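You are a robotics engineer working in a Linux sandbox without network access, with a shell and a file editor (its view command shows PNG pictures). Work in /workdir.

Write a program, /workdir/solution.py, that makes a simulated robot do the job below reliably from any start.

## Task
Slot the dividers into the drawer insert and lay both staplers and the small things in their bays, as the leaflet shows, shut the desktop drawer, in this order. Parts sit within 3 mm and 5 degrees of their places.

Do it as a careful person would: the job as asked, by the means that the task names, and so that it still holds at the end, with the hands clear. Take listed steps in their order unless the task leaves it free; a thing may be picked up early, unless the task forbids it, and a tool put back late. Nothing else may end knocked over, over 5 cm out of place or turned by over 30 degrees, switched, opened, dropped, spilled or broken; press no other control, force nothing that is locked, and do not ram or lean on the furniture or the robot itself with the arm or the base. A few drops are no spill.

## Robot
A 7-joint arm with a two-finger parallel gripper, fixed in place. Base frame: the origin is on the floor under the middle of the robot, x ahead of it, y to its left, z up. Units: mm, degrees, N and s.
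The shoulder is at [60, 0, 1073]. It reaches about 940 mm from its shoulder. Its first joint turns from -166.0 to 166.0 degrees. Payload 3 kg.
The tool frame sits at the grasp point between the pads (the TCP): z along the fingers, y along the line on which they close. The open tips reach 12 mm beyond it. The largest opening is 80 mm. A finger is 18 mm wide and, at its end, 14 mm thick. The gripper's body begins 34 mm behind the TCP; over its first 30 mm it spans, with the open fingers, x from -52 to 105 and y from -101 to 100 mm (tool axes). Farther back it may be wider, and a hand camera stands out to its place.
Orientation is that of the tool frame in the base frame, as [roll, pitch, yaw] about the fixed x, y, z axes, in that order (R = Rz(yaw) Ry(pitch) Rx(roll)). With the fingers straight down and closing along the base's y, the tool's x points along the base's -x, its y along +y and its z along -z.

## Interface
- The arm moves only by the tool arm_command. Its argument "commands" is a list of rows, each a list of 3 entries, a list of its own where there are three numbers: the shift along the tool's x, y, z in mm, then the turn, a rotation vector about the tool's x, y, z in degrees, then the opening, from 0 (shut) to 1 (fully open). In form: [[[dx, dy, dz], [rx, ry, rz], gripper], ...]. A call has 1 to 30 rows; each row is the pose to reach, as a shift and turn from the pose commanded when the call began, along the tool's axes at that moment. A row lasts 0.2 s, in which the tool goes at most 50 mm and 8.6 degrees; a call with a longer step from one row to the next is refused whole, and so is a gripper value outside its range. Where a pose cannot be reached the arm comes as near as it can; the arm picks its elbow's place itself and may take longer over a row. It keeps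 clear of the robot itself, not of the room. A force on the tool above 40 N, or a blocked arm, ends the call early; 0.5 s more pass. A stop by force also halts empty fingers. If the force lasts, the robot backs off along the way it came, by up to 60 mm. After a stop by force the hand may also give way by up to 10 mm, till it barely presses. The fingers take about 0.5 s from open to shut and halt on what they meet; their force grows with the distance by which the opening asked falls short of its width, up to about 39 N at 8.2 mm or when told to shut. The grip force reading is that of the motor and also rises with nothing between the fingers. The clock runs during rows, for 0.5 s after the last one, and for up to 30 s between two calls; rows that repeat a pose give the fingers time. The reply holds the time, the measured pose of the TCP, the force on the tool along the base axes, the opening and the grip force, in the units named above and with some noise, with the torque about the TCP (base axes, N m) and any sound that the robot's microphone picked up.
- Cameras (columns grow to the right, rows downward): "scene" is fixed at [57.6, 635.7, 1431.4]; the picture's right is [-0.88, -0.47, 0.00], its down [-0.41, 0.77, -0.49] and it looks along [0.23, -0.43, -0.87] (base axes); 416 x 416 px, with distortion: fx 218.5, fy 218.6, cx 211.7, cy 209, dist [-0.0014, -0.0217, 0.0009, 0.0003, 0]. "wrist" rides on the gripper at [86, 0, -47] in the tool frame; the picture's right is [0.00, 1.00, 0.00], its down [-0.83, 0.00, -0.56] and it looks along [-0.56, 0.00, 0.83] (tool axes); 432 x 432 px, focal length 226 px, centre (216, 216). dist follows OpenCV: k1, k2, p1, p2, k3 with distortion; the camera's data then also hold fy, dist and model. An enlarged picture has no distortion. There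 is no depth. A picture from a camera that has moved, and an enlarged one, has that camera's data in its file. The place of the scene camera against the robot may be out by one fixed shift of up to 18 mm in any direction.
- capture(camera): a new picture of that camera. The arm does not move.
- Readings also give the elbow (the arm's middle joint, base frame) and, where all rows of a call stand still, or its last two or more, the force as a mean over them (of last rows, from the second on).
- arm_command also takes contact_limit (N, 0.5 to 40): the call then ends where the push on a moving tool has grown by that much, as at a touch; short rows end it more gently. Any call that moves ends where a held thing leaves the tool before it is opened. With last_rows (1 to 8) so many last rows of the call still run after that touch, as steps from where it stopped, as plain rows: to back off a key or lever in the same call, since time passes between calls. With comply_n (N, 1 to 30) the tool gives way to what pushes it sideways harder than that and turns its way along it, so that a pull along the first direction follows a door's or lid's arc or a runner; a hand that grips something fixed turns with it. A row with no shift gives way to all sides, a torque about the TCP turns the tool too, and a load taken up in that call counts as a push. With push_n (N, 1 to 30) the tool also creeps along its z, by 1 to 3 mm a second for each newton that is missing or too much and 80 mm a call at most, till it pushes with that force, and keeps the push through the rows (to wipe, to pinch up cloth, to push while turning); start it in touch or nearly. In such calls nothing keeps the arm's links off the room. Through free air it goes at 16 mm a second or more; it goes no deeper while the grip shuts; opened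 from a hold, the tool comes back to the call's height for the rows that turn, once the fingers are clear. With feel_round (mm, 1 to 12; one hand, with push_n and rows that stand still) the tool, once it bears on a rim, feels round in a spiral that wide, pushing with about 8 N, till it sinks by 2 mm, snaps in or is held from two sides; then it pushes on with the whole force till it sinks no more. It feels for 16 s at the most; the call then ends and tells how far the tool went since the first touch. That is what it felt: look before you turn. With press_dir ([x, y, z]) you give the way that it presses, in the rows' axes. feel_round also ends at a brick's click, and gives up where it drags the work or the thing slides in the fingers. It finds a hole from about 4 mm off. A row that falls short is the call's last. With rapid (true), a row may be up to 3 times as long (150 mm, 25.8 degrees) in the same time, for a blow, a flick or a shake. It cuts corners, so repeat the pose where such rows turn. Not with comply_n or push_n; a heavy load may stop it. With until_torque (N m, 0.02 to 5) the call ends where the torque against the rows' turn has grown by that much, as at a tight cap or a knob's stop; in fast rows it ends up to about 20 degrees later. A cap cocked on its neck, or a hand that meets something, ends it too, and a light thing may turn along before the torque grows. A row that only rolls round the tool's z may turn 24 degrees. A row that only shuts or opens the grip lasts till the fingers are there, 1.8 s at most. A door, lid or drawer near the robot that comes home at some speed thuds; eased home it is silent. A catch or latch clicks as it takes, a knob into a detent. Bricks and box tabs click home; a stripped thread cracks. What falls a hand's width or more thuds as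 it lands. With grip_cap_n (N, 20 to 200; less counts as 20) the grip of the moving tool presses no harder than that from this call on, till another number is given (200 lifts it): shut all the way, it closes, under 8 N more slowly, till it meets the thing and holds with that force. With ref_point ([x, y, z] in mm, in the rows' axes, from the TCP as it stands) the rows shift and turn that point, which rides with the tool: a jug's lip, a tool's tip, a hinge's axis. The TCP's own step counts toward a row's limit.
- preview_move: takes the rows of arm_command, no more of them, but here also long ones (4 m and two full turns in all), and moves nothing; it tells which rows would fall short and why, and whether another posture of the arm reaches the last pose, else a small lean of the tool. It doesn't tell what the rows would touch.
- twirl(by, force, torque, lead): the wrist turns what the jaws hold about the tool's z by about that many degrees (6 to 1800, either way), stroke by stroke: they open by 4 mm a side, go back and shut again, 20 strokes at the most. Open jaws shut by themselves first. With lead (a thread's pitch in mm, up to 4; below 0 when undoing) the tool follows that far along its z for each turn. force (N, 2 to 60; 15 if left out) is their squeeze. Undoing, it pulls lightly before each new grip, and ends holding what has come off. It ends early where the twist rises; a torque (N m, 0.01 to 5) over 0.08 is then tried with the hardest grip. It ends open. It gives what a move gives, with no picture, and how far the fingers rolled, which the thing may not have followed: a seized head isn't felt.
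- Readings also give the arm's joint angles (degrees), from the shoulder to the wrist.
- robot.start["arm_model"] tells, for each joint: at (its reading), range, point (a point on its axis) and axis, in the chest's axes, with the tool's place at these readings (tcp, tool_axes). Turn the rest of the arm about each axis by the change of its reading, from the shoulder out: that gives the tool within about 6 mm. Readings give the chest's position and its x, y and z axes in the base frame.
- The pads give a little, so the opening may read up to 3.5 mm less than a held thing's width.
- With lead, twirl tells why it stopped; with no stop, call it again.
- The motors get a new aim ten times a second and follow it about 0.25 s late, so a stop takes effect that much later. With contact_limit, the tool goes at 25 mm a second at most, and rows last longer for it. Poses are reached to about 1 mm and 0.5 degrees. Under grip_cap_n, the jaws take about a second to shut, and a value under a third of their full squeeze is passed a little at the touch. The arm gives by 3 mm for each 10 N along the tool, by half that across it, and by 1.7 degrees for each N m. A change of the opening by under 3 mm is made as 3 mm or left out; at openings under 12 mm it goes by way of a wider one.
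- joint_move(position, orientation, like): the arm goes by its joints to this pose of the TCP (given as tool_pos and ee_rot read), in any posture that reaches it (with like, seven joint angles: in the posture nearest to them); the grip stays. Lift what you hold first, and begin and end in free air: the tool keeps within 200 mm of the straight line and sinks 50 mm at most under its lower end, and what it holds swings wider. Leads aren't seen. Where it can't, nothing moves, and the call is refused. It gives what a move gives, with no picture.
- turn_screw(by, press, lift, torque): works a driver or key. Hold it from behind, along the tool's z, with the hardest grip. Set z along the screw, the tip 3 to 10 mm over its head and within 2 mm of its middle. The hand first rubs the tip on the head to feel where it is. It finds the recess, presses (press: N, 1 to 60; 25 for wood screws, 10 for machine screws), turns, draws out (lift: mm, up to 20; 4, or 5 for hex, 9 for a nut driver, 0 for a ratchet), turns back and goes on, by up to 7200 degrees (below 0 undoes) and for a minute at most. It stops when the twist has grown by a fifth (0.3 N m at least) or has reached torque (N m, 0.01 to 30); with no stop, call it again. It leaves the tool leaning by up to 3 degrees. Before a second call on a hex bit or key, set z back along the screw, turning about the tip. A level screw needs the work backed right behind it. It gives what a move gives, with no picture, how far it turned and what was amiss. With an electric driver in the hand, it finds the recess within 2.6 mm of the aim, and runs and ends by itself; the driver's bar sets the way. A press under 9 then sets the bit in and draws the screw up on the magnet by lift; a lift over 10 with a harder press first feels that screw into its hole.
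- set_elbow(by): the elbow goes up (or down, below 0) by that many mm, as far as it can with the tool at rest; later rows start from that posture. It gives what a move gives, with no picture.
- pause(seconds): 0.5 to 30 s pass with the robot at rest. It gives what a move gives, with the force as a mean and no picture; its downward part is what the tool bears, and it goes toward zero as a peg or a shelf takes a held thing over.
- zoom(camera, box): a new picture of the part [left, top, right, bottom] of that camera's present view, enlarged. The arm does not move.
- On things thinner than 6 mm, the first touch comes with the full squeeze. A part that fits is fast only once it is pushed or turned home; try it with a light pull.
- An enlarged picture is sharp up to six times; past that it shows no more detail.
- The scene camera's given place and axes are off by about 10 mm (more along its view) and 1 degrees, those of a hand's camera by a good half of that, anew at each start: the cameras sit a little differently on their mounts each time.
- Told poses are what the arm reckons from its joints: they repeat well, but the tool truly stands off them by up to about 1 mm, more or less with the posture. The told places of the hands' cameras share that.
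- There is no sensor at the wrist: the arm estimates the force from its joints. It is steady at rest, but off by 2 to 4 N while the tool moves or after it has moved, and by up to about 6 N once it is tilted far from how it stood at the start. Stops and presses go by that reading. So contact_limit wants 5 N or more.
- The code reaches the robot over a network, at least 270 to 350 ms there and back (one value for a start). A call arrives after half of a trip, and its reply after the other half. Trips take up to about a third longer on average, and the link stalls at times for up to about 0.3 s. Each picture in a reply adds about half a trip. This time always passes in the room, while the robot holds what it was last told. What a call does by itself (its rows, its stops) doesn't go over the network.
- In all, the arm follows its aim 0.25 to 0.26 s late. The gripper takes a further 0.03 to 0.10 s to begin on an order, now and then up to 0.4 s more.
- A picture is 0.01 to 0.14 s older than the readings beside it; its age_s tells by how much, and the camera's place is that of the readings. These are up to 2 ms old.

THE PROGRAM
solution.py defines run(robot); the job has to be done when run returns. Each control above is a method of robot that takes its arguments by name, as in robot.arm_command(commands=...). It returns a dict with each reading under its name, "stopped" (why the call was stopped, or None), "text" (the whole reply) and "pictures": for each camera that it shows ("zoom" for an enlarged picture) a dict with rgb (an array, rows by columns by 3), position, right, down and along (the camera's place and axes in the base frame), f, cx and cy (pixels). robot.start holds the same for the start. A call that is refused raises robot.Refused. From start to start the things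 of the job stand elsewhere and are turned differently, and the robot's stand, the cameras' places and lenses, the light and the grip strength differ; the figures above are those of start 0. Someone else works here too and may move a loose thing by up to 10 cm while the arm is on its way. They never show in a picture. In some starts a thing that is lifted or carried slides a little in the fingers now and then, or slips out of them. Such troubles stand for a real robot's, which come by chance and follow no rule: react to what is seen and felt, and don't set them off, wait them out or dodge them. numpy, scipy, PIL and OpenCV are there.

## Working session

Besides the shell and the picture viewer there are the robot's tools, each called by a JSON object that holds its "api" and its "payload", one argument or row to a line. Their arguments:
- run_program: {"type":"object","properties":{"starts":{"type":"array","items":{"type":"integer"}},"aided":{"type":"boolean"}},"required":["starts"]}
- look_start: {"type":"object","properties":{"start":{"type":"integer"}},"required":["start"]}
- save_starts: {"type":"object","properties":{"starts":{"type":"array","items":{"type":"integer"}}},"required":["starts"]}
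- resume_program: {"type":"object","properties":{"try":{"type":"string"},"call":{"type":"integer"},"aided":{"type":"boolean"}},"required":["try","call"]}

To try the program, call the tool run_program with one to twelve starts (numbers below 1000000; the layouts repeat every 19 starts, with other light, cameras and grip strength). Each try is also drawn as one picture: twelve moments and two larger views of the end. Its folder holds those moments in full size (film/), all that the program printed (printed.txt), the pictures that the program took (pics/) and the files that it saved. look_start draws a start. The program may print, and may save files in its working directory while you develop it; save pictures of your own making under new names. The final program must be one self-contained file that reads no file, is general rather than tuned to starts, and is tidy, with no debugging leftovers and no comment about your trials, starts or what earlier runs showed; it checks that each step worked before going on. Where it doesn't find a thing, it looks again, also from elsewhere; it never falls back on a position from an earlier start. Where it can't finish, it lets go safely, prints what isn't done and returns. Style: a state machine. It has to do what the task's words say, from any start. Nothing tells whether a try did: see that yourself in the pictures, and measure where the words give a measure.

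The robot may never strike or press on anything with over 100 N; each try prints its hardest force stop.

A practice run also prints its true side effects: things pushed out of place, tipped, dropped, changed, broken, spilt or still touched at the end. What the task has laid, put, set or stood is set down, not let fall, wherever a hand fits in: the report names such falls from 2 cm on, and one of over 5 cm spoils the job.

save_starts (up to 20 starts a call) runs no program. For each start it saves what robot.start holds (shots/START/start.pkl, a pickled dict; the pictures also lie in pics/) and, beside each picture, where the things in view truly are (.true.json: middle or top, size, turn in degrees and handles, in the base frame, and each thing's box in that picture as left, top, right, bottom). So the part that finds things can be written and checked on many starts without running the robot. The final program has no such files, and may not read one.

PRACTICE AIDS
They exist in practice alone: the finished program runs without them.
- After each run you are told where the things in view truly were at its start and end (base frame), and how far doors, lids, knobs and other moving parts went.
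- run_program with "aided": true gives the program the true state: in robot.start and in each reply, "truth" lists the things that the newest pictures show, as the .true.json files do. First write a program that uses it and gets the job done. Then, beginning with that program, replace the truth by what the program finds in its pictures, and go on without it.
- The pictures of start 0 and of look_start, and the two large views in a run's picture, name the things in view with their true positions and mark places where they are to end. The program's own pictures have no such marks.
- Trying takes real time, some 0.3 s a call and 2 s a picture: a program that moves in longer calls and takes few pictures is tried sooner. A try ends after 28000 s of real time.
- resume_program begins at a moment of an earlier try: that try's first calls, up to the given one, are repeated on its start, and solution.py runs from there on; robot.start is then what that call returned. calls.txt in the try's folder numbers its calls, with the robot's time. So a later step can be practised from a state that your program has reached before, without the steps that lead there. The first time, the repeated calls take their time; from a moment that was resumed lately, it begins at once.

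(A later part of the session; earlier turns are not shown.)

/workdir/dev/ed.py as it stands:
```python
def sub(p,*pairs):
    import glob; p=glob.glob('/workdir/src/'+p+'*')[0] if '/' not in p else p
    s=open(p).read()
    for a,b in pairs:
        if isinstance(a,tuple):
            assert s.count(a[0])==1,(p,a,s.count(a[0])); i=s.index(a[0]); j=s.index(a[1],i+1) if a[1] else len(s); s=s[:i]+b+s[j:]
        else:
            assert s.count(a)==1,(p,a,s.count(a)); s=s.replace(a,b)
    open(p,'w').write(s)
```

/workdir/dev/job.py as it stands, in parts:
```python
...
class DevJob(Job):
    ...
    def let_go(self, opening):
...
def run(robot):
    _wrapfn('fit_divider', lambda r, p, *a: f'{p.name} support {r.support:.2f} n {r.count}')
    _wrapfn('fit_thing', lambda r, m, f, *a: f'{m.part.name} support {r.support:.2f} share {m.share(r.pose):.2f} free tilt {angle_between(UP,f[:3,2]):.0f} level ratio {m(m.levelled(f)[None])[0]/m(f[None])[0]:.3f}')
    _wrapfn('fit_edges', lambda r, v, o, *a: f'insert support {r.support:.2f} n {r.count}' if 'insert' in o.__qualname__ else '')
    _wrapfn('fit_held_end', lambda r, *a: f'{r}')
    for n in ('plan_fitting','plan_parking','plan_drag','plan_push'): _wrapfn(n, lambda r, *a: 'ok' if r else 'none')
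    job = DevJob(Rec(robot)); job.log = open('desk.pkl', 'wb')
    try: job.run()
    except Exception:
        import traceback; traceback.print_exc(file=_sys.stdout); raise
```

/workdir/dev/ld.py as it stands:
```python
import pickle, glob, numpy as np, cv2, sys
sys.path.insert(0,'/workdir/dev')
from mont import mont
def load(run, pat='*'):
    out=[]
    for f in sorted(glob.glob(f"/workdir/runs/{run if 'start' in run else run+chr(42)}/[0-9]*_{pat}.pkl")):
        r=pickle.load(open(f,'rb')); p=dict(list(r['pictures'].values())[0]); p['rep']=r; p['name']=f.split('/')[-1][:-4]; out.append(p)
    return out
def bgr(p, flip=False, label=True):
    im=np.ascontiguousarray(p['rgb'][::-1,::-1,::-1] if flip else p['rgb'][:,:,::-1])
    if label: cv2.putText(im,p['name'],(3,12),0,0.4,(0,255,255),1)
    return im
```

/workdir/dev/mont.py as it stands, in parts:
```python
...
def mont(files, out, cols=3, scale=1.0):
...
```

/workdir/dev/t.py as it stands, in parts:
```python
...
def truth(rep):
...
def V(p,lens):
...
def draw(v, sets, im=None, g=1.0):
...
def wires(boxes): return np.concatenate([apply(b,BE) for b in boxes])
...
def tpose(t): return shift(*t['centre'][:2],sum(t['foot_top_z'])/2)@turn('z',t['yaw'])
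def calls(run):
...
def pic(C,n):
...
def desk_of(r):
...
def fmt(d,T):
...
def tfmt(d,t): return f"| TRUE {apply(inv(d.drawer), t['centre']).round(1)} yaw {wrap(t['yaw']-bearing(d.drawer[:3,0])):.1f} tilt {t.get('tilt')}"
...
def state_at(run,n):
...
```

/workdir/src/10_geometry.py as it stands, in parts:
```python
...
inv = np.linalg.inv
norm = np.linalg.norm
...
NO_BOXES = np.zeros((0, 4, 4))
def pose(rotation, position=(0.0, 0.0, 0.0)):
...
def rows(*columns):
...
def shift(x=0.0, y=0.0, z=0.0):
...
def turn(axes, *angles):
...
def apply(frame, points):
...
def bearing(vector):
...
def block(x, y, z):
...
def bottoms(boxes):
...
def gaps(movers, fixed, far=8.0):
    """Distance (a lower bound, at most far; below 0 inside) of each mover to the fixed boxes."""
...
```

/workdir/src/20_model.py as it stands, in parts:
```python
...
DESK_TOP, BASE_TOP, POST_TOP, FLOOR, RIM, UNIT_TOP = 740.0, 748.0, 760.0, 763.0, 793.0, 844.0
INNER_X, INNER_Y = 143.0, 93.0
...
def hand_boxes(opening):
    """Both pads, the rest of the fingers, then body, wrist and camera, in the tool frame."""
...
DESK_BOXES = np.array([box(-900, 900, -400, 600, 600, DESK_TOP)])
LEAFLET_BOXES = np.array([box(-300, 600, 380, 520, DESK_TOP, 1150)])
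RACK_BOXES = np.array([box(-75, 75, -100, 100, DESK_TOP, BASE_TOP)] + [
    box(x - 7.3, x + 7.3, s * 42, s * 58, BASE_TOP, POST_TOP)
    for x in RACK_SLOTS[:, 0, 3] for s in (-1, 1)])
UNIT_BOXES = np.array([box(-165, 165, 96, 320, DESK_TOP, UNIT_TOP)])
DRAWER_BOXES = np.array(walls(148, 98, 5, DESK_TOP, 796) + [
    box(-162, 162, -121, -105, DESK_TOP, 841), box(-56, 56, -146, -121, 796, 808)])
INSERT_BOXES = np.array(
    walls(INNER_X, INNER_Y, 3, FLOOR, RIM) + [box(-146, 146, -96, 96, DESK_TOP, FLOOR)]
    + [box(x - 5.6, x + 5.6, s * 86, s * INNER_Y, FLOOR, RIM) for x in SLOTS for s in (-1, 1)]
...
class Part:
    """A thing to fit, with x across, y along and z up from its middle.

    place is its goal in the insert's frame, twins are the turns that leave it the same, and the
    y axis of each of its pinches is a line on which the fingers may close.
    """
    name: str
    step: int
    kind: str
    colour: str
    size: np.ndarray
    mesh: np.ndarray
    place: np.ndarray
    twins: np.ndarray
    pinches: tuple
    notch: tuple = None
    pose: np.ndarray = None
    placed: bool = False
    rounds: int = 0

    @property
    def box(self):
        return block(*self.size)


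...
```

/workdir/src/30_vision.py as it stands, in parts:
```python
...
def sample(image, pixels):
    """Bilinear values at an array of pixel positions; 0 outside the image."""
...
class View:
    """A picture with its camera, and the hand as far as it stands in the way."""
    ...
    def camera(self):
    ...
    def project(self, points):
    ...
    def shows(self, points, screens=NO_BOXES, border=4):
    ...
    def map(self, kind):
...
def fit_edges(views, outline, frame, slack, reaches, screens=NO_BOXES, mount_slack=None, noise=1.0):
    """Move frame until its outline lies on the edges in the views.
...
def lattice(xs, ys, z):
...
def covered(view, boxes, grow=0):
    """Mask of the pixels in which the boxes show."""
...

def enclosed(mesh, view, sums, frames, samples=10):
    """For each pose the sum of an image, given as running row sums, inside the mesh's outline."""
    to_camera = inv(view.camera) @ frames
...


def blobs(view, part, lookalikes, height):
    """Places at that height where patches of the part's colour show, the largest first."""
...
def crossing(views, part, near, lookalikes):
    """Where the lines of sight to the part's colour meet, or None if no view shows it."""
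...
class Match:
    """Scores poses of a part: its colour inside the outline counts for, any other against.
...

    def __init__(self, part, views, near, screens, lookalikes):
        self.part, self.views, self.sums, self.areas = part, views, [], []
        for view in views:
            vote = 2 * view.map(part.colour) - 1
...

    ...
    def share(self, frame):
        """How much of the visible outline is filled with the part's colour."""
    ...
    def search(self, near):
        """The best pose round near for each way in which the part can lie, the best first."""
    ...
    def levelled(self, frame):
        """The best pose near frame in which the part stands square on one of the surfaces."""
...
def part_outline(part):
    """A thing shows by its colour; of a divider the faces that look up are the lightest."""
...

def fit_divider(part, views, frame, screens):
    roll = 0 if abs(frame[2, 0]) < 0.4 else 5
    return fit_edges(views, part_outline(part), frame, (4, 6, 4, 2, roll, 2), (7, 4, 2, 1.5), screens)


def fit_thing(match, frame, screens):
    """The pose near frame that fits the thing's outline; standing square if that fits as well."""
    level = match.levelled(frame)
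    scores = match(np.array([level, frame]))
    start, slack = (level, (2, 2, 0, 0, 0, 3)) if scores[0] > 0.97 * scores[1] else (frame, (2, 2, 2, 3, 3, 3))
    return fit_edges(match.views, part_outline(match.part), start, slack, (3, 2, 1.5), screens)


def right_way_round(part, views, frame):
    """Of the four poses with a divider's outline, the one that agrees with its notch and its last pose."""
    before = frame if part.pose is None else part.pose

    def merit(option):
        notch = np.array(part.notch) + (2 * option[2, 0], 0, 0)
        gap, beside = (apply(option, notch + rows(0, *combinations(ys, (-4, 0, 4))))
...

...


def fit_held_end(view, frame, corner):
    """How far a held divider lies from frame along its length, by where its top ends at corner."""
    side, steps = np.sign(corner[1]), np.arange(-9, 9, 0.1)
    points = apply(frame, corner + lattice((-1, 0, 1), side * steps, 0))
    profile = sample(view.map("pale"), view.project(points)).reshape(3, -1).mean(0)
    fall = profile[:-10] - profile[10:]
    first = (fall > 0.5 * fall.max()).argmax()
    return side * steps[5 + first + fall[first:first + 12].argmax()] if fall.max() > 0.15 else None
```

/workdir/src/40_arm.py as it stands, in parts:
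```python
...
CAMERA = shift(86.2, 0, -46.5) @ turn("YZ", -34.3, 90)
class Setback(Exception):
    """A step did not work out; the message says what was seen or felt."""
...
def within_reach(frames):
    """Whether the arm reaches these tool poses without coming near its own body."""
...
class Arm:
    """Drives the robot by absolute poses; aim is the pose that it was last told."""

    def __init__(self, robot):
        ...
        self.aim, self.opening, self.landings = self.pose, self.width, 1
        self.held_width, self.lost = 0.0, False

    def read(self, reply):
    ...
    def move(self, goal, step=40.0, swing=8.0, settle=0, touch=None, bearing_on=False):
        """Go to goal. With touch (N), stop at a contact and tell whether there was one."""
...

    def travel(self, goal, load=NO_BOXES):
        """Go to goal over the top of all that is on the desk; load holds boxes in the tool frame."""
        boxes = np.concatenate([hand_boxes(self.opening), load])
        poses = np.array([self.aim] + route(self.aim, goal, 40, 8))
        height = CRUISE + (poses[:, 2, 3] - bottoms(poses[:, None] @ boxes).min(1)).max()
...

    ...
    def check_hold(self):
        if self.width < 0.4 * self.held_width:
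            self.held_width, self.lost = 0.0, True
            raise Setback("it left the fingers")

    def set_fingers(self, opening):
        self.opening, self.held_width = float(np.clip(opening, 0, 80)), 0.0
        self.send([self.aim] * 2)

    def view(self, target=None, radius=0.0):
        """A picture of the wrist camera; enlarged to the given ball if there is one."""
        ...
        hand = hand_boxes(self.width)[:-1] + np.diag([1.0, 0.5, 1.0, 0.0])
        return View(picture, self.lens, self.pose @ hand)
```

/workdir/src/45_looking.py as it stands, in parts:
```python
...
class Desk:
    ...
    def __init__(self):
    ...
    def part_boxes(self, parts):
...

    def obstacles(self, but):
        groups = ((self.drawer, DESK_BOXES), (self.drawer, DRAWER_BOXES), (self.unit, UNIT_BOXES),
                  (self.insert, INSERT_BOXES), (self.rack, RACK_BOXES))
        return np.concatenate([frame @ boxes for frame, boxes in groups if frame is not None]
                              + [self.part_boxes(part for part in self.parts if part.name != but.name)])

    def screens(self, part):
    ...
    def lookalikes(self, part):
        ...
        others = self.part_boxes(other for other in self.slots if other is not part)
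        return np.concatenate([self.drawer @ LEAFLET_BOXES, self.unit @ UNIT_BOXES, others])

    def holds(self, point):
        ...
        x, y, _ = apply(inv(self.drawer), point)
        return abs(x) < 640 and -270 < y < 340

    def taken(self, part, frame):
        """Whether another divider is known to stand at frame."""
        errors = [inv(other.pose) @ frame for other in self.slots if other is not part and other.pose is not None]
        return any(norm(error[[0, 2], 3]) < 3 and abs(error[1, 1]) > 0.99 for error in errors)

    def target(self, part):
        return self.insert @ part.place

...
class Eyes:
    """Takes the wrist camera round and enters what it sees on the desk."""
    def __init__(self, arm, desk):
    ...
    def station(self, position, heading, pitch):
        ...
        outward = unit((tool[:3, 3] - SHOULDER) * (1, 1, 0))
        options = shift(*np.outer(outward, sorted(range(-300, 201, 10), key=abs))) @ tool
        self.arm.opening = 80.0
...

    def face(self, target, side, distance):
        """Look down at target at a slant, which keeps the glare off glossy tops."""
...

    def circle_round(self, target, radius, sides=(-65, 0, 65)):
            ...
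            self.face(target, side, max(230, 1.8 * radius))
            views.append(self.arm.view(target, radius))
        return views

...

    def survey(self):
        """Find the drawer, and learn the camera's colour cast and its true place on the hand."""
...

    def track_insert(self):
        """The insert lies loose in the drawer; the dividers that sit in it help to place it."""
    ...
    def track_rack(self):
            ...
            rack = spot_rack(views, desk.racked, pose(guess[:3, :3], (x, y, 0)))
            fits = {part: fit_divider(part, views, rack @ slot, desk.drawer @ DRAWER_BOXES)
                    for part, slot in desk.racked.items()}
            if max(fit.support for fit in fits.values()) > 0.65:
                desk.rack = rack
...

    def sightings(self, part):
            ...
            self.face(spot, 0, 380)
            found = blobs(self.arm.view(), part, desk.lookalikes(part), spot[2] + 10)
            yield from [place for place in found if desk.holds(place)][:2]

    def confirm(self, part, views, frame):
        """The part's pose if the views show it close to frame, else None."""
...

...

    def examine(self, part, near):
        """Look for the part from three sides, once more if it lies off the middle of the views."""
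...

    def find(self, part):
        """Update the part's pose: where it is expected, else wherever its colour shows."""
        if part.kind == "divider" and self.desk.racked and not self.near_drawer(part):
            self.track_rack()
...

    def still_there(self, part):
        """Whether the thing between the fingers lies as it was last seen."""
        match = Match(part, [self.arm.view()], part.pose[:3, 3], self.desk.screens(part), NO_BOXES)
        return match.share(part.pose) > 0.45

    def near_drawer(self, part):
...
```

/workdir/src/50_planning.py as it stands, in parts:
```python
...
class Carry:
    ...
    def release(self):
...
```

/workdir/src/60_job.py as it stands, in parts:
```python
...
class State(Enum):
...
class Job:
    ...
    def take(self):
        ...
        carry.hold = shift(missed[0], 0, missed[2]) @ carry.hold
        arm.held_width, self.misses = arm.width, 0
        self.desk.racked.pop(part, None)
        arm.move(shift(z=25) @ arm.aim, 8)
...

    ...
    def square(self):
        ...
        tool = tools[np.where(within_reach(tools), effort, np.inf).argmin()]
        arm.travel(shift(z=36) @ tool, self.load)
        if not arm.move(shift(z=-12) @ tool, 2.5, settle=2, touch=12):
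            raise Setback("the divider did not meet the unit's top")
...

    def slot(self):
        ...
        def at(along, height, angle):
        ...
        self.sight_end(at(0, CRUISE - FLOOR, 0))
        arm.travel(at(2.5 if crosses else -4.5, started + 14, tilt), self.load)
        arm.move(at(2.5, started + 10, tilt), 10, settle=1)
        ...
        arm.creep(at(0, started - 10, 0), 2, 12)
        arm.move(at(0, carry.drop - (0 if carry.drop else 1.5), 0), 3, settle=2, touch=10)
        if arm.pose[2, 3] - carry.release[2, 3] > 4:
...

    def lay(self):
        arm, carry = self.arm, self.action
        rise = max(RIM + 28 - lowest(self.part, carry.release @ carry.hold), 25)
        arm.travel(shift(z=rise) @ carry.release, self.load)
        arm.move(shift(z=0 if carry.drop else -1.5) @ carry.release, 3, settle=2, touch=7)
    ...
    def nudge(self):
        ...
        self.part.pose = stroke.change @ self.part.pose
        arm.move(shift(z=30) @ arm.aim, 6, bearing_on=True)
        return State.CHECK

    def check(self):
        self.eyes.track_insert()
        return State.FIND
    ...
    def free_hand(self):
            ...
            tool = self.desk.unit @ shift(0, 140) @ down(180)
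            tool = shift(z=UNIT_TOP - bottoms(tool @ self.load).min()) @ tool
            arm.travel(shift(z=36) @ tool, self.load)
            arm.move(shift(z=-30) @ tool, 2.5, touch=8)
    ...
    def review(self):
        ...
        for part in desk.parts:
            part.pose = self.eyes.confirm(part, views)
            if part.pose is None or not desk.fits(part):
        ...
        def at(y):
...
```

View /workdir/tmp/m.png

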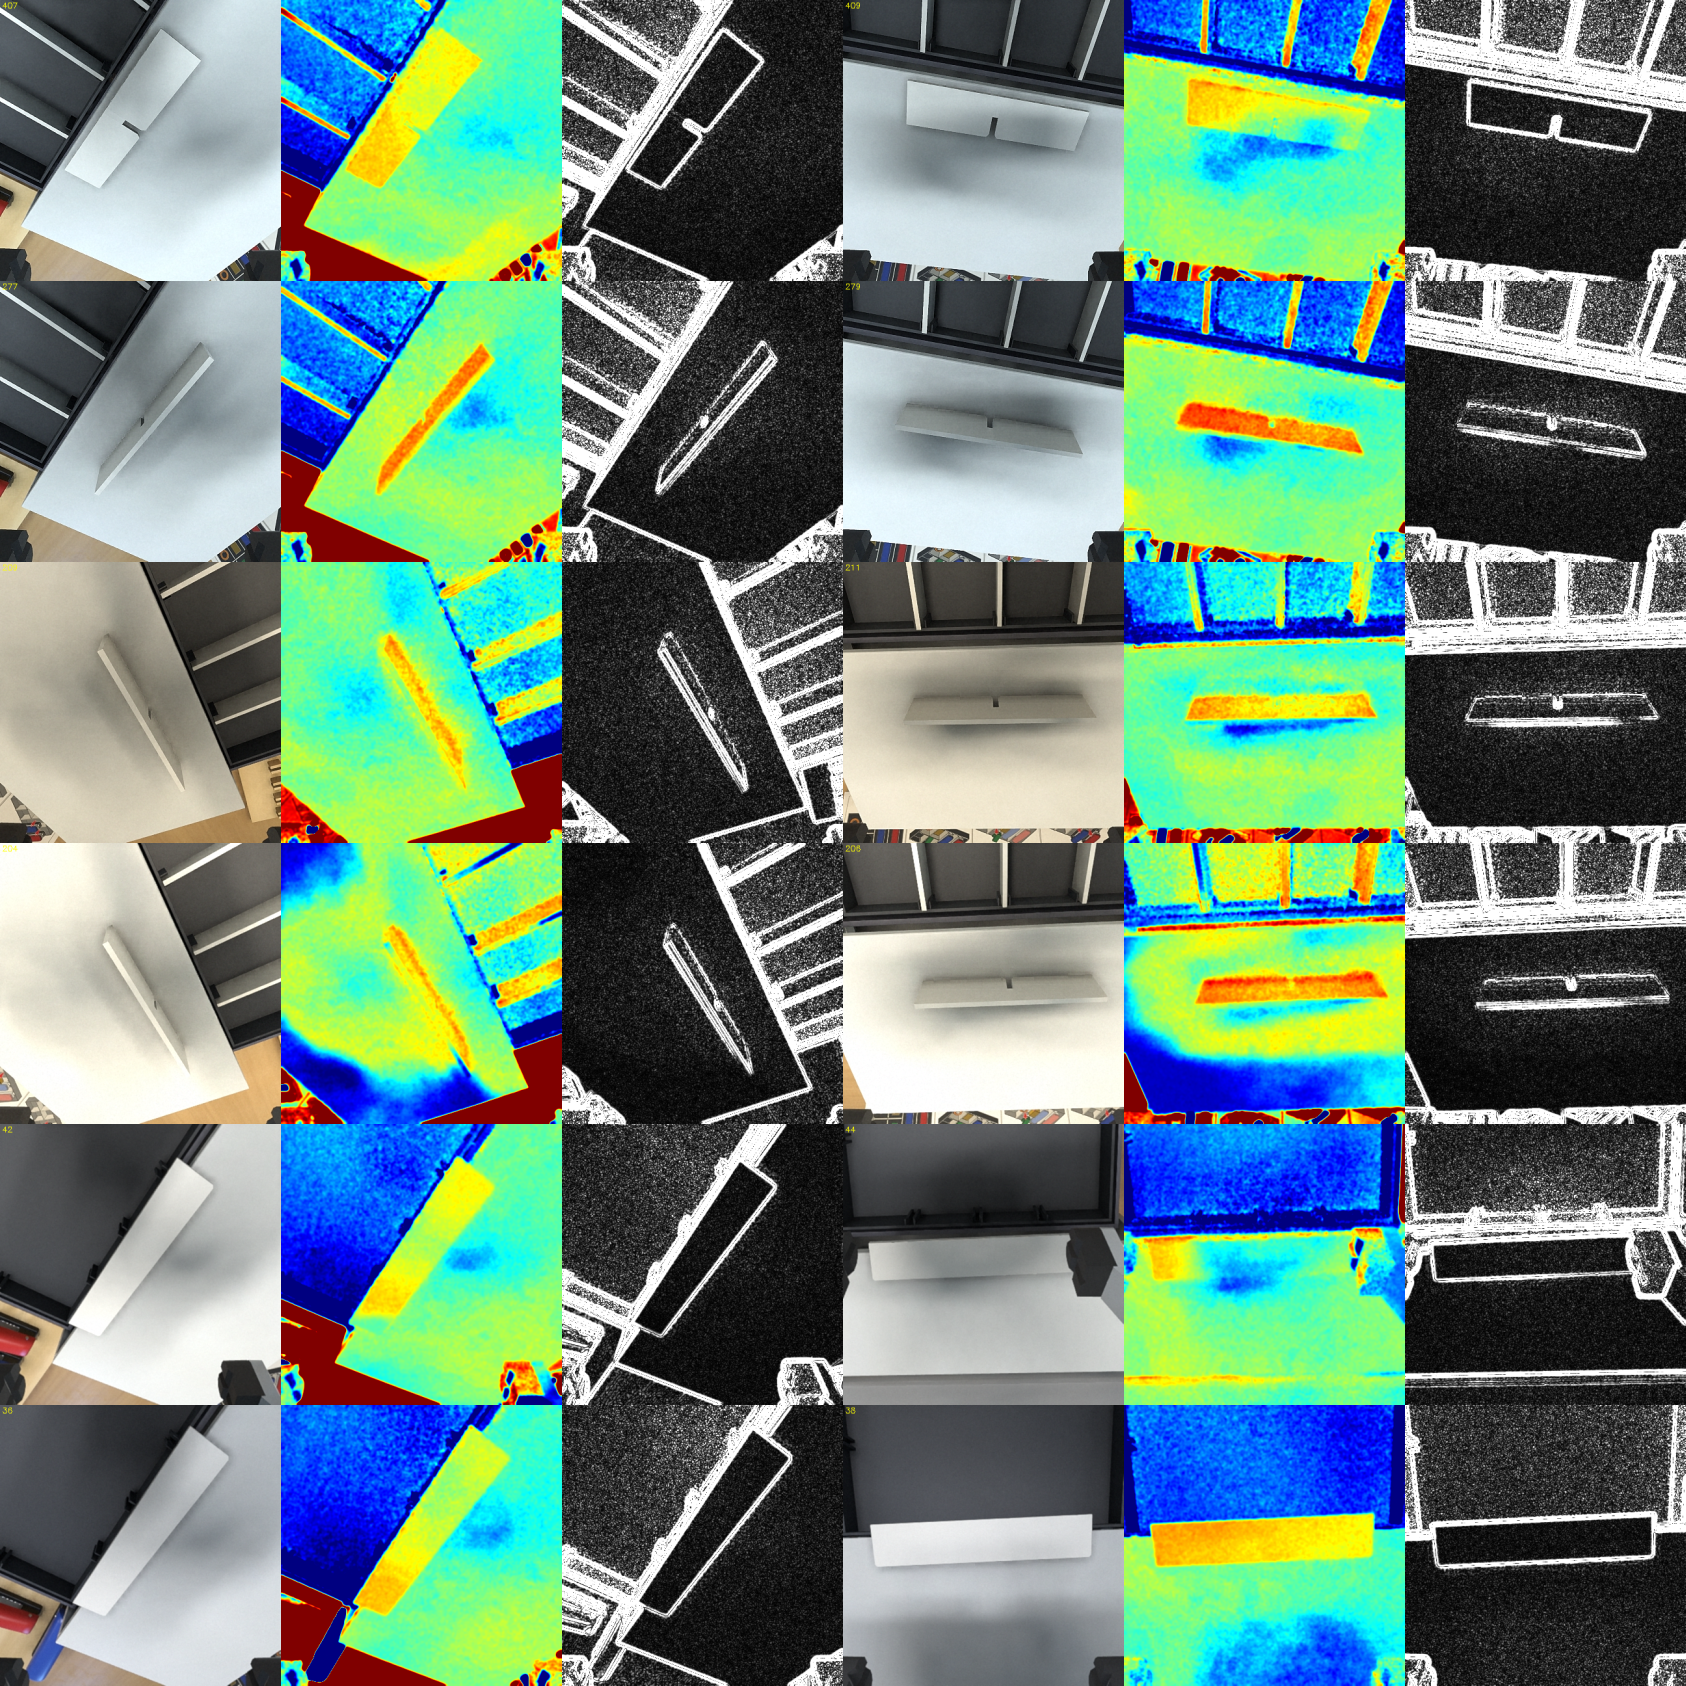

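```bash
cd /workdir && cat > tmp/e.py <<'E'
exec(open('dev/ed.py').read())
sub('20',
("""LEAFLET_BOXES = np.array([box(-300, 600, 380, 520, DESK_TOP, 1150)])
""","""WALL_BOXES = np.array([box(-700, -570, -1500, 700, 0, 2000)])
LEAFLET_BOXES = np.array([box(-300, 600, 380, 520, DESK_TOP, 1150)])
"""),
("""INSERT_BOXES = np.array(
""","""FITTING_BOXES = np.array([box(s * 148, s * 158, -105, 96, 760, 796) for s in (-1, 1)] + [DRAWER_BOXES[-1]])
INSERT_BOXES = np.array(
"""))
sub('30',
('''def enclosed(mesh''','''def mark_on_unit(view, frame):
    """On the blank white top of the unit a divider shows by its edges alone: paint their hull cream."""
    top = covered(view, frame @ [box(-160, 160, 101, 315, UNIT_TOP - 0.1, UNIT_TOP)]) & ~covered(view, view.hand, 8)
    light = np.log(view.rgb.mean(-1) + 10)
    edges = cv2.blur(abs(light - cv2.GaussianBlur(light, (0, 0), 2)), (3, 3)) > 0.009
    inner = cv2.erode(top.astype(np.uint8), np.ones((7, 7)))
    _, labels, stats, _ = cv2.connectedComponentsWithStats(inner * edges)
    pixels = np.argwhere((labels > 0) & (stats[labels, cv2.CC_STAT_AREA] > 40))[:, ::-1].astype(np.int32)
    view.map("cream")[covered(view, frame @ UNIT_BOXES, 2)] = 0
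    if len(pixels):
        cv2.fillConvexPoly(view.map("cream"), cv2.convexHull(pixels), 1)


def enclosed(mesh'''),
(('def fit_divider(','def right_way_round'),'''def fit_divider(part, views, frame, screens):
    roll = 0 if abs(frame[2, 0]) < 0.4 else 5
    return fit_edges(views, part_outline(part), frame, (4, 6, 4, 2, roll, 2), (7, 4, 2, 1.5), screens)


def fit_thing(match, frame, screens, in_bay):
    """The pose near frame that fits the thing's outline; standing square if that fits as well.

    Close to the floor of a bay there is nothing that could hold it at a slant.
    """
    level = match.levelled(frame)
    scores = match(np.array([level, frame]))
    settled = in_bay and abs(frame - level)[2, 3] < 7 and frame[2, 2] > 0.9
    square = scores[0] > (0.85 if settled else 0.97) * scores[1]
    start, slack = (level, (2, 2, 0, 0, 0, 3)) if square else (frame, (2, 2, 2, 3, 3, 3))
    return fit_edges(match.views, part_outline(match.part), start, slack, (3, 2, 1.5), screens)


'''),
(('def fit_held_end(',None),'''def fit_held_end(view, frame, corner):
    """How far a held divider lies from frame along its length, by where it ends near its top corner.

    Where the camera looks at the end's face, it is the bottom corner that stands out.
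    """
    side, steps = np.sign(corner[1]), np.arange(-25, 25, 0.1)
    points = apply(frame, corner + lattice((-0.5, 0, 0.5), side * steps, 0)).reshape(3, -1, 3)
    seen = view.shows(points[1])
    profile = sample(view.map("pale"), view.project(points[:, seen])).mean(0)
    fall = np.log((profile[:-10] + 0.1) / (profile[10:] + 0.1)) * (profile[10:] < 1.5 * profile.min() + 0.2)
    if fall.max(initial=0) < 0.25:
        return None
    first = (fall > 0.25).argmax()
    outline = abs(corner[1]) + steps[seen][5 + first + fall[first:first + 14].argmax()]
    _, along, height = abs(apply(inv(frame), view.camera[:3, 3]))
    return side * (min(outline, along + (outline - along) * (height + 18) / (height - 18)) - abs(corner[1]))


'''))
E
python3 tmp/e.py && cat > tmp/a.py <<'E'
exec(open('/workdir/dev/t.py').read())
import matplotlib
E
python3 tmp/a.py
```

```text
Traceback (most recent call last):
  File "/workdir/tmp/a.py", line 2, in <module>
    import matplotlib
ModuleNotFoundError: No module named 'matplotlib'
```

```bash
cd /workdir && cat > tmp/he.py <<'E'
exec(open('/workdir/dev/t.py').read())
for r in sys.argv[1:]:
    C=calls(r); lens,d=state_at(r,30)
    z=[n for n,c in enumerate(C) if c[0]=='zoom' and 2<pic(C,n)['rep']['last']['width']<5]
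    for n in z[:12]:
        p=pic(C,n); v=V(p,lens); tool=v.tool
        t=max([t for t in truth(p['rep']).values() if 'divider' in t['name']],key=lambda t:t['centre'][2])
        if t['centre'][2]<820: print(r,n,'not in view'); continue
        L=142 if 'short' in t['name'] else 185
        c=np.array(t['centre'],float); c-=tool[:3,1]*((c-tool[:3,3])@tool[:3,1])
        F=shift(*c)@turn('z',bearing(tool[:3,0])-90)
        res=[fit_held_end(v,F@shift(y=-o),np.array([0,L/2,18.])) for o in (0,-8,8)]
        print(r,n,t['name'],[None if x is None else round(x-o,1) for x,o in zip(res,(0,-8,8))],'cam',apply(inv(F),v.camera[:3,3]).round())
E
python3 tmp/he.py 019_start19 019_start21 019_start25 019_start26
```

```text
019_start19 39 plain divider [np.float64(-0.2), np.float64(-0.2), np.float64(-0.2)] cam [ 1. 80. 82.]
019_start19 79 plain divider [None, None, None] cam [ 1. 74. 88.]
019_start19 120 notched divider [np.float64(10.6), np.float64(10.6), np.float64(10.6)] cam [  2. 111.  89.]
019_start19 136 notched divider [np.float64(-0.8), np.float64(-0.8), np.float64(-0.8)] cam [  2. 110.  87.]
019_start19 152 notched divider [np.float64(-0.9), np.float64(-0.9), np.float64(-0.9)] cam [  2. 109.  88.]
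019_start19 187 notched divider [np.float64(-0.5), np.float64(-0.5), np.float64(-0.5)] cam [ 1. 80. 80.]
019_start19 226 short divider [np.float64(-0.6), np.float64(-0.6), np.float64(-0.6)] cam [ 2. 88. 77.]
019_start19 241 short divider [np.float64(-0.1), np.float64(-0.1), np.float64(-0.1)] cam [ 2. 87. 76.]
019_start19 256 short divider [np.float64(-0.3), np.float64(-0.3), np.float64(-0.3)] cam [ 2. 88. 75.]
019_start19 291 short divider [np.float64(-0.5), np.float64(-0.5), np.float64(-0.5)] cam [ 2. 88. 77.]
019_start19 306 short divider [np.float64(-0.1), np.float64(-0.1), np.float64(-0.1)] cam [ 2. 88. 76.]
019_start19 321 short divider [np.float64(-0.3), np.float64(-0.3), np.float64(-0.3)] cam [ 2. 89. 76.]
019_start21 88 plain divider [np.float64(-1.3), np.float64(-1.3), np.float64(-1.3)] cam [ 4. 75. 70.]
019_start21 128 plain divider [np.float64(-0.7), np.float64(-0.7), np.float64(-0.7)] cam [ 4. 76. 69.]
019_start21 168 notched divider [np.float64(-0.6), np.float64(-0.6), np.float64(-0.6)] cam [ 4. 77. 70.]
019_start21 226 short divider [np.float64(-0.9), np.float64(-0.9), np.float64(-0.9)] cam [ 3. 81. 70.]
019_start21 241 short divider [np.float64(7.2), np.float64(7.2), np.float64(7.2)] cam [ 4. 81. 74.]
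019_start21 256 short divider [np.float64(16.9), np.float64(16.9), np.float64(-1.0)] cam [ 4. 81. 74.]
019_start21 281 short divider [np.float64(0.0), np.float64(0.0), np.float64(0.0)] cam [ 4. 68. 66.]
019_start25 39 plain divider [np.float64(0.2), np.float64(0.2), np.float64(0.2)] cam [-2. 78. 68.]
019_start25 79 plain divider [np.float64(-0.4), np.float64(-0.4), np.float64(-0.4)] cam [-2. 78. 66.]
019_start25 119 notched divider [np.float64(0.0), np.float64(0.0), np.float64(0.0)] cam [-2. 77. 67.]
019_start25 158 short divider [np.float64(0.0), np.float64(0.0), np.float64(0.0)] cam [-2. 81. 63.]
019_start25 173 short divider [np.float64(-1.0), np.float64(-1.0), np.float64(-1.0)] cam [-1. 81. 63.]
019_start25 188 short divider [np.float64(-0.8), np.float64(-0.8), np.float64(-0.8)] cam [-2. 81. 62.]
019_start25 224 short divider [np.float64(0.2), np.float64(0.2), np.float64(0.2)] cam [-2. 92. 63.]
019_start25 239 short divider [np.float64(-0.7), np.float64(-0.7), np.float64(-0.7)] cam [-2. 92. 63.]
019_start25 254 short divider [np.float64(-0.2), np.float64(-0.2), np.float64(-0.2)] cam [-2. 93. 61.]
019_start25 290 short divider [np.float64(-0.7), np.float64(-0.7), np.float64(-0.7)] cam [-1. 81. 63.]
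019_start25 305 short divider [np.float64(-0.8), np.float64(-0.8), np.float64(-0.8)] cam [-2. 81. 63.]
019_start25 320 short divider [np.float64(-0.8), np.float64(-0.8), np.float64(-0.8)] cam [-2. 82. 62.]
019_start26 39 plain divider [np.float64(-1.0), np.float64(-1.0), np.float64(-1.0)] cam [-5. 77. 66.]
019_start26 79 plain divider [np.float64(-0.1), np.float64(-0.1), np.float64(-0.1)] cam [-4. 78. 66.]
019_start26 119 notched divider [np.float64(-0.4), np.float64(-0.4), np.float64(-0.4)] cam [-5. 78. 68.]
019_start26 158 short divider [np.float64(-1.4), np.float64(-1.4), np.float64(-1.4)] cam [-5. 82. 63.]
019_start26 173 short divider [np.float64(-1.8), np.float64(-1.8), np.float64(-1.8)] cam [-5. 81. 63.]
019_start26 188 short divider [np.float64(-0.6), np.float64(-0.6), np.float64(-0.6)] cam [-5. 82. 63.]
019_start26 218 short divider [np.float64(-5.2), np.float64(-5.2), np.float64(-5.2)] cam [ -5. 100.  63.]
019_start26 233 short divider [np.float64(-3.0), np.float64(-3.0), np.float64(-3.0)] cam [ -5. 101.  61.]
019_start26 248 short divider [np.float64(-3.8), np.float64(-3.8), np.float64(-3.8)] cam [ -5. 101.  59.]Traceback (most recent call last):
  File "/workdir/tmp/he.py", line 12, in <module>
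    res=[fit_held_end(v,F@shift(y=-o),np.array([0,L/2,18.])) for o in (0,-8,8)]
         ~~~~~~~~~~~~^^^^^^^^^^^^^^^^^^^^^^^^^^^^^^^^^^^^^^^
  File "/workdir/src/30_vision.py", line 432, in fit_held_end
    fall = np.log((profile[:-10] + 0.1) / (profile[10:] + 0.1)) * (profile[10:] < 1.5 * profile.min() + 0.2)
                                                                                        ~~~~~~~~~~~^^
    return umr_minimum(a, axis, None, out, keepdims, initial, where)
ValueError: zero-size array to reduction operation minimum which has no identity
```

```bash
cd /workdir && cat > tmp/e.py <<'E'
exec(open('dev/ed.py').read())
sub('30',
(('def fit_held_end(',None),'''def fit_held_end(view, frame, end):
    """How far a held divider lies from frame along its length, by where its outline stops near end.

    Beyond the camera it is the top corner that stands out, short of the camera the bottom one.
    """
    along = end + np.sign(end) * np.arange(-25, 25, 0.1)
    height = 18 * np.sign(abs(along) - abs(apply(inv(frame), view.camera[:3, 3])[1]))
    points = apply(frame, rows([[-0.5], [0], [0.5]], along, height))
    shade = np.log(sample(view.map("pale"), view.project(points)).mean(0) + 0.5)
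    profile = np.minimum.accumulate(np.where(view.shows(points[1]), shade, shade.max()))
    fall = profile[:-8] - profile[8:]
    return along[4 + fall.argmax()] - end if fall.max() > 0.08 else None


'''))
E
python3 tmp/e.py; sed -i 's/np.array(\[0,L\/2,18.\])/L\/2/; s/round(x-o,1)/round(float(x-o),1)/' tmp/he.py; python3 tmp/he.py 019_start19 019_start21 019_start25 019_start26 | cut -c10-70
```

```text
19 39 plain divider [-0.4, -0.4, -0.4] cam [ 1. 80. 82.]
19 79 plain divider [0.5, 0.5, 0.5] cam [ 1. 74. 88.]
19 120 notched divider [0.0, 0.0, 0.0] cam [  2. 111.  89.]
19 136 notched divider [-0.5, -0.5, -0.5] cam [  2. 110.  87.
19 152 notched divider [-0.5, -0.5, -0.5] cam [  2. 109.  88.
19 187 notched divider [-19.6, -0.4, -19.6] cam [ 1. 80. 80.]
19 226 short divider [-0.2, -0.2, -0.2] cam [ 2. 88. 77.]
19 241 short divider [-0.2, -0.2, -26.2] cam [ 2. 87. 76.]
19 256 short divider [-24.3, 0.6, 0.6] cam [ 2. 88. 75.]
19 291 short divider [-0.1, -0.1, -0.1] cam [ 2. 88. 77.]
19 306 short divider [0.2, 0.2, 0.2] cam [ 2. 88. 76.]
19 321 short divider [0.2, 0.2, 0.2] cam [ 2. 89. 76.]
21 88 plain divider [-1.2, -1.2, -1.2] cam [ 4. 75. 70.]
21 128 plain divider [-0.8, -0.8, -0.8] cam [ 4. 76. 69.]
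21 168 notched divider [-0.4, -0.4, -0.4] cam [ 4. 77. 70.]
21 226 short divider [-0.5, -0.5, -0.5] cam [ 3. 81. 70.]
21 241 short divider [-0.1, -0.1, -0.1] cam [ 4. 81. 74.]
21 256 short divider [-0.1, -0.1, -0.1] cam [ 4. 81. 74.]
21 281 short divider [0.1, 0.1, 0.1] cam [ 4. 68. 66.]
25 39 plain divider [-0.3, -0.3, -0.3] cam [-2. 78. 68.]
25 79 plain divider [-0.1, -0.1, -0.1] cam [-2. 78. 66.]
25 119 notched divider [0.0, 0.0, 0.1] cam [-2. 77. 67.]
25 158 short divider [0.4, 0.4, 0.4] cam [-2. 81. 63.]
25 173 short divider [-0.6, -0.6, -0.6] cam [-1. 81. 63.]
25 188 short divider [-0.3, -0.3, -0.3] cam [-2. 81. 62.]
25 224 short divider [0.0, 0.0, 0.0] cam [-2. 92. 63.]
25 239 short divider [-0.3, -0.3, -0.3] cam [-2. 92. 63.]
25 254 short divider [0.5, 0.5, 0.5] cam [-2. 93. 61.]
25 290 short divider [-0.8, -0.8, -0.8] cam [-1. 81. 63.]
25 305 short divider [-0.4, -0.4, -0.4] cam [-2. 81. 63.]
25 320 short divider [-0.2, -0.2, -0.2] cam [-2. 82. 62.]
26 39 plain divider [-0.4, -0.4, -0.4] cam [-5. 77. 66.]
26 79 plain divider [0.0, 0.0, 0.0] cam [-4. 78. 66.]
26 119 notched divider [-0.5, -0.5, -0.5] cam [-5. 78. 68.]
26 158 short divider [0.5, 0.5, 0.5] cam [-5. 82. 63.]
26 173 short divider [-0.3, -0.3, -0.3] cam [-5. 81. 63.]
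26 188 short divider [0.2, 0.2, 0.2] cam [-5. 82. 63.]
26 218 short divider [0.1, 0.1, 0.1] cam [ -5. 100.  63.]
26 233 short divider [-12.3, -12.3, -12.3] cam [ -5. 101.  61
26 248 short divider [0.3, 0.3, 0.3] cam [ -5. 101.  59.]
26 280 short divider [None, None, None] cam [-4. 42. 62.]
26 286 short divider [None, None, None] cam [-4. 42. 62.]
26 292 short divider [None, None, None] cam [-4. 41. 62.]
```

```bash
cd /workdir && cat > tmp/e.py <<'E'
exec(open('dev/ed.py').read())
sub('30',
(('    shade = np.log(',None),'''    seen = view.shows(points[1])
    profile = np.minimum.accumulate(sample(view.map("pale"), view.project(points[:, seen])).mean(0))
    fall = np.log((profile[:-8] + 0.5) / (profile[8:] + 0.5))
    return along[seen][4 + fall.argmax()] - end if fall.max(initial=0) > 0.08 else None


'''))
E
python3 tmp/e.py; python3 tmp/he.py 019_start19 019_start21 019_start25 019_start26 | cut -c10-70 | grep -E "None|[0-9][0-9]\.[0-9],|[2-9]\.[0-9][],]"
```

```text
26 233 short divider [2.2, 2.2, 2.2] cam [ -5. 101.  61.]
26 280 short divider [None, None, None] cam [-4. 42. 62.]
26 286 short divider [None, None, None] cam [-4. 42. 62.]
26 292 short divider [None, None, None] cam [-4. 41. 62.]
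```

```bash
cd /workdir && cat > tmp/e.py <<'E'
exec(open('dev/ed.py').read())
sub('40',
('''    """Drives the robot by absolute poses; aim is the pose that it was last told."""''',
 '''    """Drives the robot by absolute poses.

    aim is the pose that it was last told; load has the box of what it holds, in the tool frame.
    """'''),
("        self.held_width, self.lost = 0.0, False\n","        self.load, self.held_width, self.lost = NO_BOXES, 0.0, False\n"),
(('    def travel(self','        poses = np.array([self.aim] + route'),'''    def travel(self, goal):
        """Go to goal over the top of all that is on the desk."""
        boxes = np.concatenate([hand_boxes(self.opening), self.load])
'''),
("            self.held_width, self.lost = 0.0, True\n","            self.load, self.held_width, self.lost = NO_BOXES, 0.0, True\n"),
("        self.opening, self.held_width = float(np.clip(opening, 0, 80)), 0.0\n","        self.opening, self.load, self.held_width = float(np.clip(opening, 0, 80)), NO_BOXES, 0.0\n"),
("        return View(picture, self.lens, self.pose @ hand)","        return View(picture, self.lens, self.pose @ np.concatenate([hand, self.load]))"))
sub('45',
("""        groups = ((self.drawer, DESK_BOXES), (self.drawer, DRAWER_BOXES), (self.unit, UNIT_BOXES),
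                  (self.insert, INSERT_BOXES), (self.rack, RACK_BOXES))
        return np.concatenate([frame @ boxes for frame, boxes in groups if frame is not None]
                              + [self.part_boxes(part for part in self.parts if part.name != but.name)])
""","""        return np.concatenate([self.furniture(), NO_BOXES if self.rack is None else self.rack @ RACK_BOXES,
                               self.part_boxes(part for part in self.parts if part.name != but.name)])
"""),
("    def obstacles(self, but):","""    def furniture(self):
        return np.concatenate([self.drawer @ np.concatenate([DESK_BOXES, WALL_BOXES, LEAFLET_BOXES, DRAWER_BOXES]),
                               self.unit @ UNIT_BOXES, self.insert @ INSERT_BOXES])

    def obstacles(self, but):"""),
("        return np.concatenate([self.drawer @ LEAFLET_BOXES, self.unit @ UNIT_BOXES, others])",
 "        return np.concatenate([self.drawer @ np.concatenate([LEAFLET_BOXES, WALL_BOXES, FITTING_BOXES]), others])"),
("        return abs(x) < 640 and -270 < y < 340\n","""        return -500 < x < 620 and -240 < y < 340

    def in_drawer(self, frame):
        return frame is not None and (abs((inv(self.drawer) @ frame)[:2, 3]) < (INNER_X, INNER_Y)).all()
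"""),
(('    def taken(self','    def target('),'''    def taken(self, part, frame):
        """Whether furniture or another divider is known to stand at frame."""
        errors = [inv(other.pose) @ frame for other in self.slots if other is not part and other.pose is not None]
        return (any(norm(error[[0, 2], 3]) < 3 and abs(error[1, 1]) > 0.99 for error in errors)
                or gaps(frame @ block(0.1, part.size[1] - 30, 28), self.furniture()) < -1)

'''),
(('        options = shift(*np.outer(outward','    def face('),'''        options = shift(*np.outer(outward, sorted(range(-400, 201, 10), key=abs))) @ tool
        free = within_reach(options)
        if self.desk.insert is not None:
            free &= gaps(options @ box(-110, 110, -110, 110, -260, 0), self.desk.furniture()) > 0
        if not free.any():
            raise Setback("the camera cannot be brought there")
        self.arm.opening = 0.0 if self.arm.held_width else 80.0
        self.arm.travel(options[free.argmax()])

    def view(self, target=None, radius=0.0):
        view = self.arm.view(target, radius)
        mark_on_unit(view, self.desk.unit)
        return view

'''),
("            views.append(self.arm.view(target, radius))\n        return views","            views.append(self.view(target, radius))\n        return views"),
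("found = blobs(self.arm.view(), part","found = blobs(self.view(), part"),
(('    def confirm(self','    def examine('),'''    def match(self, part, views, near):
        return Match(part, views, near, self.desk.screens(part), self.desk.lookalikes(part))

    def confirm(self, part, views, frame):
        """The part's pose if the views show it close to frame, else None."""
        desk, match = self.desk, self.match(part, views, frame[:3, 3])
        if part.kind == "divider":
            fit = fit_divider(match, frame)
            return fit.pose if fit.support > 0.65 and not desk.taken(part, fit.pose) else None
        frame = fit_thing(match, frame, desk.in_drawer(frame)).pose
        if part.kind == "tape":
            frame = frame @ turn("z", bearing((inv(frame) @ desk.insert)[:3, 0]))
        return frame if match.share(frame) > 0.65 else None

    def identify(self, part, views, near):
        """The part's pose in these views, however it lies, or None."""
        desk = self.desk
        if part.kind == "divider":
            for frame in (part.pose, None if desk.rack is None else desk.rack @ desk.slots[part]):
                if frame is not None and norm(frame[:3, 3] - near) < 60:
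                    frame = self.confirm(part, views, frame)
                    if frame is not None:
                        return frame
        spot = crossing(views, part, near, desk.lookalikes(part))
        if spot is None:
            return None
        match = self.match(part, views, spot)
        frames = match.search(spot)
        if part.kind != "divider":
            return self.confirm(part, views, frames[0])
        fits = [fit for fit in (fit_divider(match, frame) for frame in frames)
                if fit.support > 0.45 and match.share(fit.pose) > 0.6 and not desk.taken(part, fit.pose)]
        fit = max(fits, key=lambda found: found.support * match(found.pose[None])[0], default=None)
        return fit and right_way_round(part, views, fit.pose)

'''),
("""            fits = {part: fit_divider(part, views, rack @ slot, desk.drawer @ DRAWER_BOXES)
                    for part, slot in desk.racked.items()}
""","""            fits = {part: fit_divider(Match(part, views, (x, y, POST_TOP), desk.drawer @ DRAWER_BOXES), rack @ slot)
                    for part, slot in desk.racked.items()}
"""),
("not self.near_drawer(part):","not self.desk.in_drawer(part.pose):"),
(('        match = Match(part, [self.arm.view()]',None),'''        return self.match(part, [self.arm.view()], part.pose[:3, 3]).share(part.pose) > 0.45


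'''))
sub('30',
("""    def __init__(self, part, views, near, screens, lookalikes):
        self.part, self.views, self.sums, self.areas = part, views, [], []
""","""    def __init__(self, part, views, near, screens, lookalikes=NO_BOXES):
        self.part, self.views, self.screens, self.sums, self.areas = part, views, screens, [], []
"""),
(('def fit_divider(','    """The pose near frame that fits the thing'),'''def fit_divider(match, frame):
    """The pose near frame that fits the divider's edges; its colour tells roughly where it ends."""
    def fit(start):
        slack = (4, 6, 4, 2, 0 if abs(start[2, 0]) < 0.4 else 5, 2)
        return fit_edges(match.views, part_outline(match.part), start, slack, (7, 4, 2, 1.5), match.screens)

    first, slides = fit(frame), np.arange(-60, 61, 2)
    scores = match(first.pose @ shift(y=slides))
    slide = slides[(scores - 0.002 * abs(scores.max() * slides)).argmax()]
    return fit(first.pose @ shift(y=slide)) if abs(slide) > 4 else first


def fit_thing(match, frame, in_bay):
'''),
("start, slack, (3, 2, 1.5), screens)","start, slack, (3, 2, 1.5), match.screens)"))
sub('60',
(('    @property\n    def load','    def survey('),''),
("        arm.held_width, self.misses = arm.width, 0\n","        arm.load, arm.held_width, self.misses = (carry.hold @ part.box)[None], arm.width, 0\n"),
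("""        arm.travel(shift(z=36) @ tool, self.load)
        if not""","""        arm.travel(shift(z=36) @ tool)
        if not"""),
("started + 14, tilt), self.load)","started + 14, tilt))"),
(('        arm.move(at(0, carry.drop - (0 if','    def lay('),'''        for rocking in ((), (2.5, -2.5, 0)):
            height = carry.drop + arm.pose[2, 3] - carry.release[2, 3]
            for along in rocking:
                arm.move(at(along, height - 2, 0), 1, bearing_on=True)
            arm.move(at(0, carry.drop or -1.5, 0), 3, settle=2, touch=10)
            if arm.pose[2, 3] - carry.release[2, 3] < 3:
                return self.let_go(12.0)
        raise Setback("the divider did not go down its slots")

    def sight_end(self, tool):
        """Correct the hold by where the divider's near end shows against the insert's dark floor."""
        arm, carry = self.arm, self.action
        for _ in range(3):
            camera = apply(inv(carry.hold), CAMERA[:3, 3])
            end = np.sign(camera[1]) * self.part.size[1] / 2
            corner = (0, end, 18 * np.sign(abs(end) - abs(camera[1])))
            eye, tip = apply(tool @ carry.hold, [camera, corner])
            behind = eye + (tip - eye) * (RIM - 10 - eye[2]) / (tip[2] - eye[2])
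            arm.travel(shift(*apply(self.desk.insert, (34, -45, RIM - 10)) - behind) @ tool)
            frame = arm.pose @ carry.hold
            slid = fit_held_end(arm.view(apply(frame, corner), 26), frame, end)
            if slid is None:
                break
            carry.hold = carry.hold @ shift(y=slid)
            if abs(slid) < 3:
                return
        raise Setback("the divider's end does not show where it should")

'''),
("@ carry.release, self.load)","@ carry.release)"),
("""            arm.move(shift(z=30) @ arm.aim, 6, bearing_on=True)
            return State.SQUARE
""","""            arm.move(shift(z=30) @ arm.aim, 6, bearing_on=True)
            self.eyes.track_insert()
            self.action.target = self.desk.target(part)
            return State.SQUARE
"""),
("""bottoms(tool @ self.load).min()) @ tool
            arm.travel(shift(z=36) @ tool, self.load)""","""bottoms(tool @ arm.load).min()) @ tool
            arm.travel(shift(z=36) @ tool)"""),
("self.eyes.confirm(part, views)","self.eyes.confirm(part, views, desk.target(part))"))
E
python3 tmp/e.py; sed -i "s/lambda r, p, \*a: f'{p.name} support/lambda r, m, *a: f'{m.part.name} share {m.share(r.pose):.2f} support/" dev/job.py
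cat > tmp/idt.py <<'E'
exec(open('/workdir/dev/t.py').read())
def zooms(C,n): return [k for k in range(n,len(C)) if C[k][0]=='zoom'][2:5]
ims=[]
for r,n in (('019_start19',394),('019_start19',264),('019_start25',196),('019_start25',526),('019_start25',564),('019_start26',192),('015_start6',46),('017_start7',40),('013_start18',17),('013_start18',69),('014_start6',39),('015_start6',18)):
    C=calls(r); new=r[:3]=='019'; ks=zooms(C,n) if new else [n-4,n-2,n]
    lens,d=state_at(r,ks[0]) if new else desk_of(r)
    views=[V(pic(C,k),lens) for k in ks]
    for v in views: mark_on_unit(v,d.unit)
    T=truth(views[1].p['rep']); divs=[t for t in T.values() if t['name'].endswith('divider')]
    cen=views[1].camera[:3,3]; 
    t=min(divs,key=lambda t: norm(views[1].project(np.array(t['centre'],float))-215)+300*(t.get('tilt',0)<5 and t['centre'][2]<800))
    part=[p for p in d.parts if p.name.endswith(t['name'])][0]
    if not new:
        for o in divs:
            if o is not t:
                q=[p for p in d.parts if p.name.endswith(o['name']) and p is not part and p.pose is None][0]; q.pose=tpose(o)
    near=np.array(t['centre'],float)+(10,-10,5)
    t0=time.time(); F=Eyes(None,d).identify(part,views,near)
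    print(r,n,fmt(d,F),tfmt(d,t),'%.1fs'%(time.time()-t0))
    v=views[0]; ims.append(draw(v,[(wires([F@part.box]),(0,0,255))] if F is not None else [])); ims.append(cv2.cvtColor((v.map('cream')*255).astype(np.uint8)[::-1,::-1],cv2.COLOR_GRAY2BGR))
mont(ims,'tmp/m.png',6,0.6)
E
python3 tmp/idt.py
```

```text
019_start19 394 [ -1.  119.2 846. ] yaw 89.7 tilt 90.3 | TRUE [ -0.3 119.8 846. ] yaw -89.8 tilt 90 0.5s
019_start19 264 [  0.7 140.  861.6] yaw 89.5 tilt 0.1 | TRUE [  1.  139.6 862. ] yaw 89.2 tilt 0 0.1s
019_start25 196 [  1.3 139.2 861.5] yaw 89.9 tilt 0.7 | TRUE [  1.1 138.5 862. ] yaw 90.1 tilt 0 0.1s
019_start25 526 [-22.9 139.4 861.7] yaw 89.8 tilt 0.1 | TRUE [-33.6 139.1 862. ] yaw 90.1 tilt 0 0.1s
019_start25 564 [ 51.3 124.6 871.8] yaw -90.5 tilt 55.9 | TRUE [ 50.6 138.6 862. ] yaw -89.9 tilt 0 0.5s
019_start26 192 [ -1.2 139.4 862.6] yaw -90.2 tilt 0.3 | TRUE [ -0.8 139.4 862. ] yaw -90.1 tilt 0 0.1sTraceback (most recent call last):
  File "/workdir/tmp/idt.py", line 6, in <module>
    lens,d=state_at(r,ks[0]) if new else desk_of(r)
                                         ~~~~~~~^^^
  File "<string>", line 58, in desk_of
IndexError: list index out of range
```

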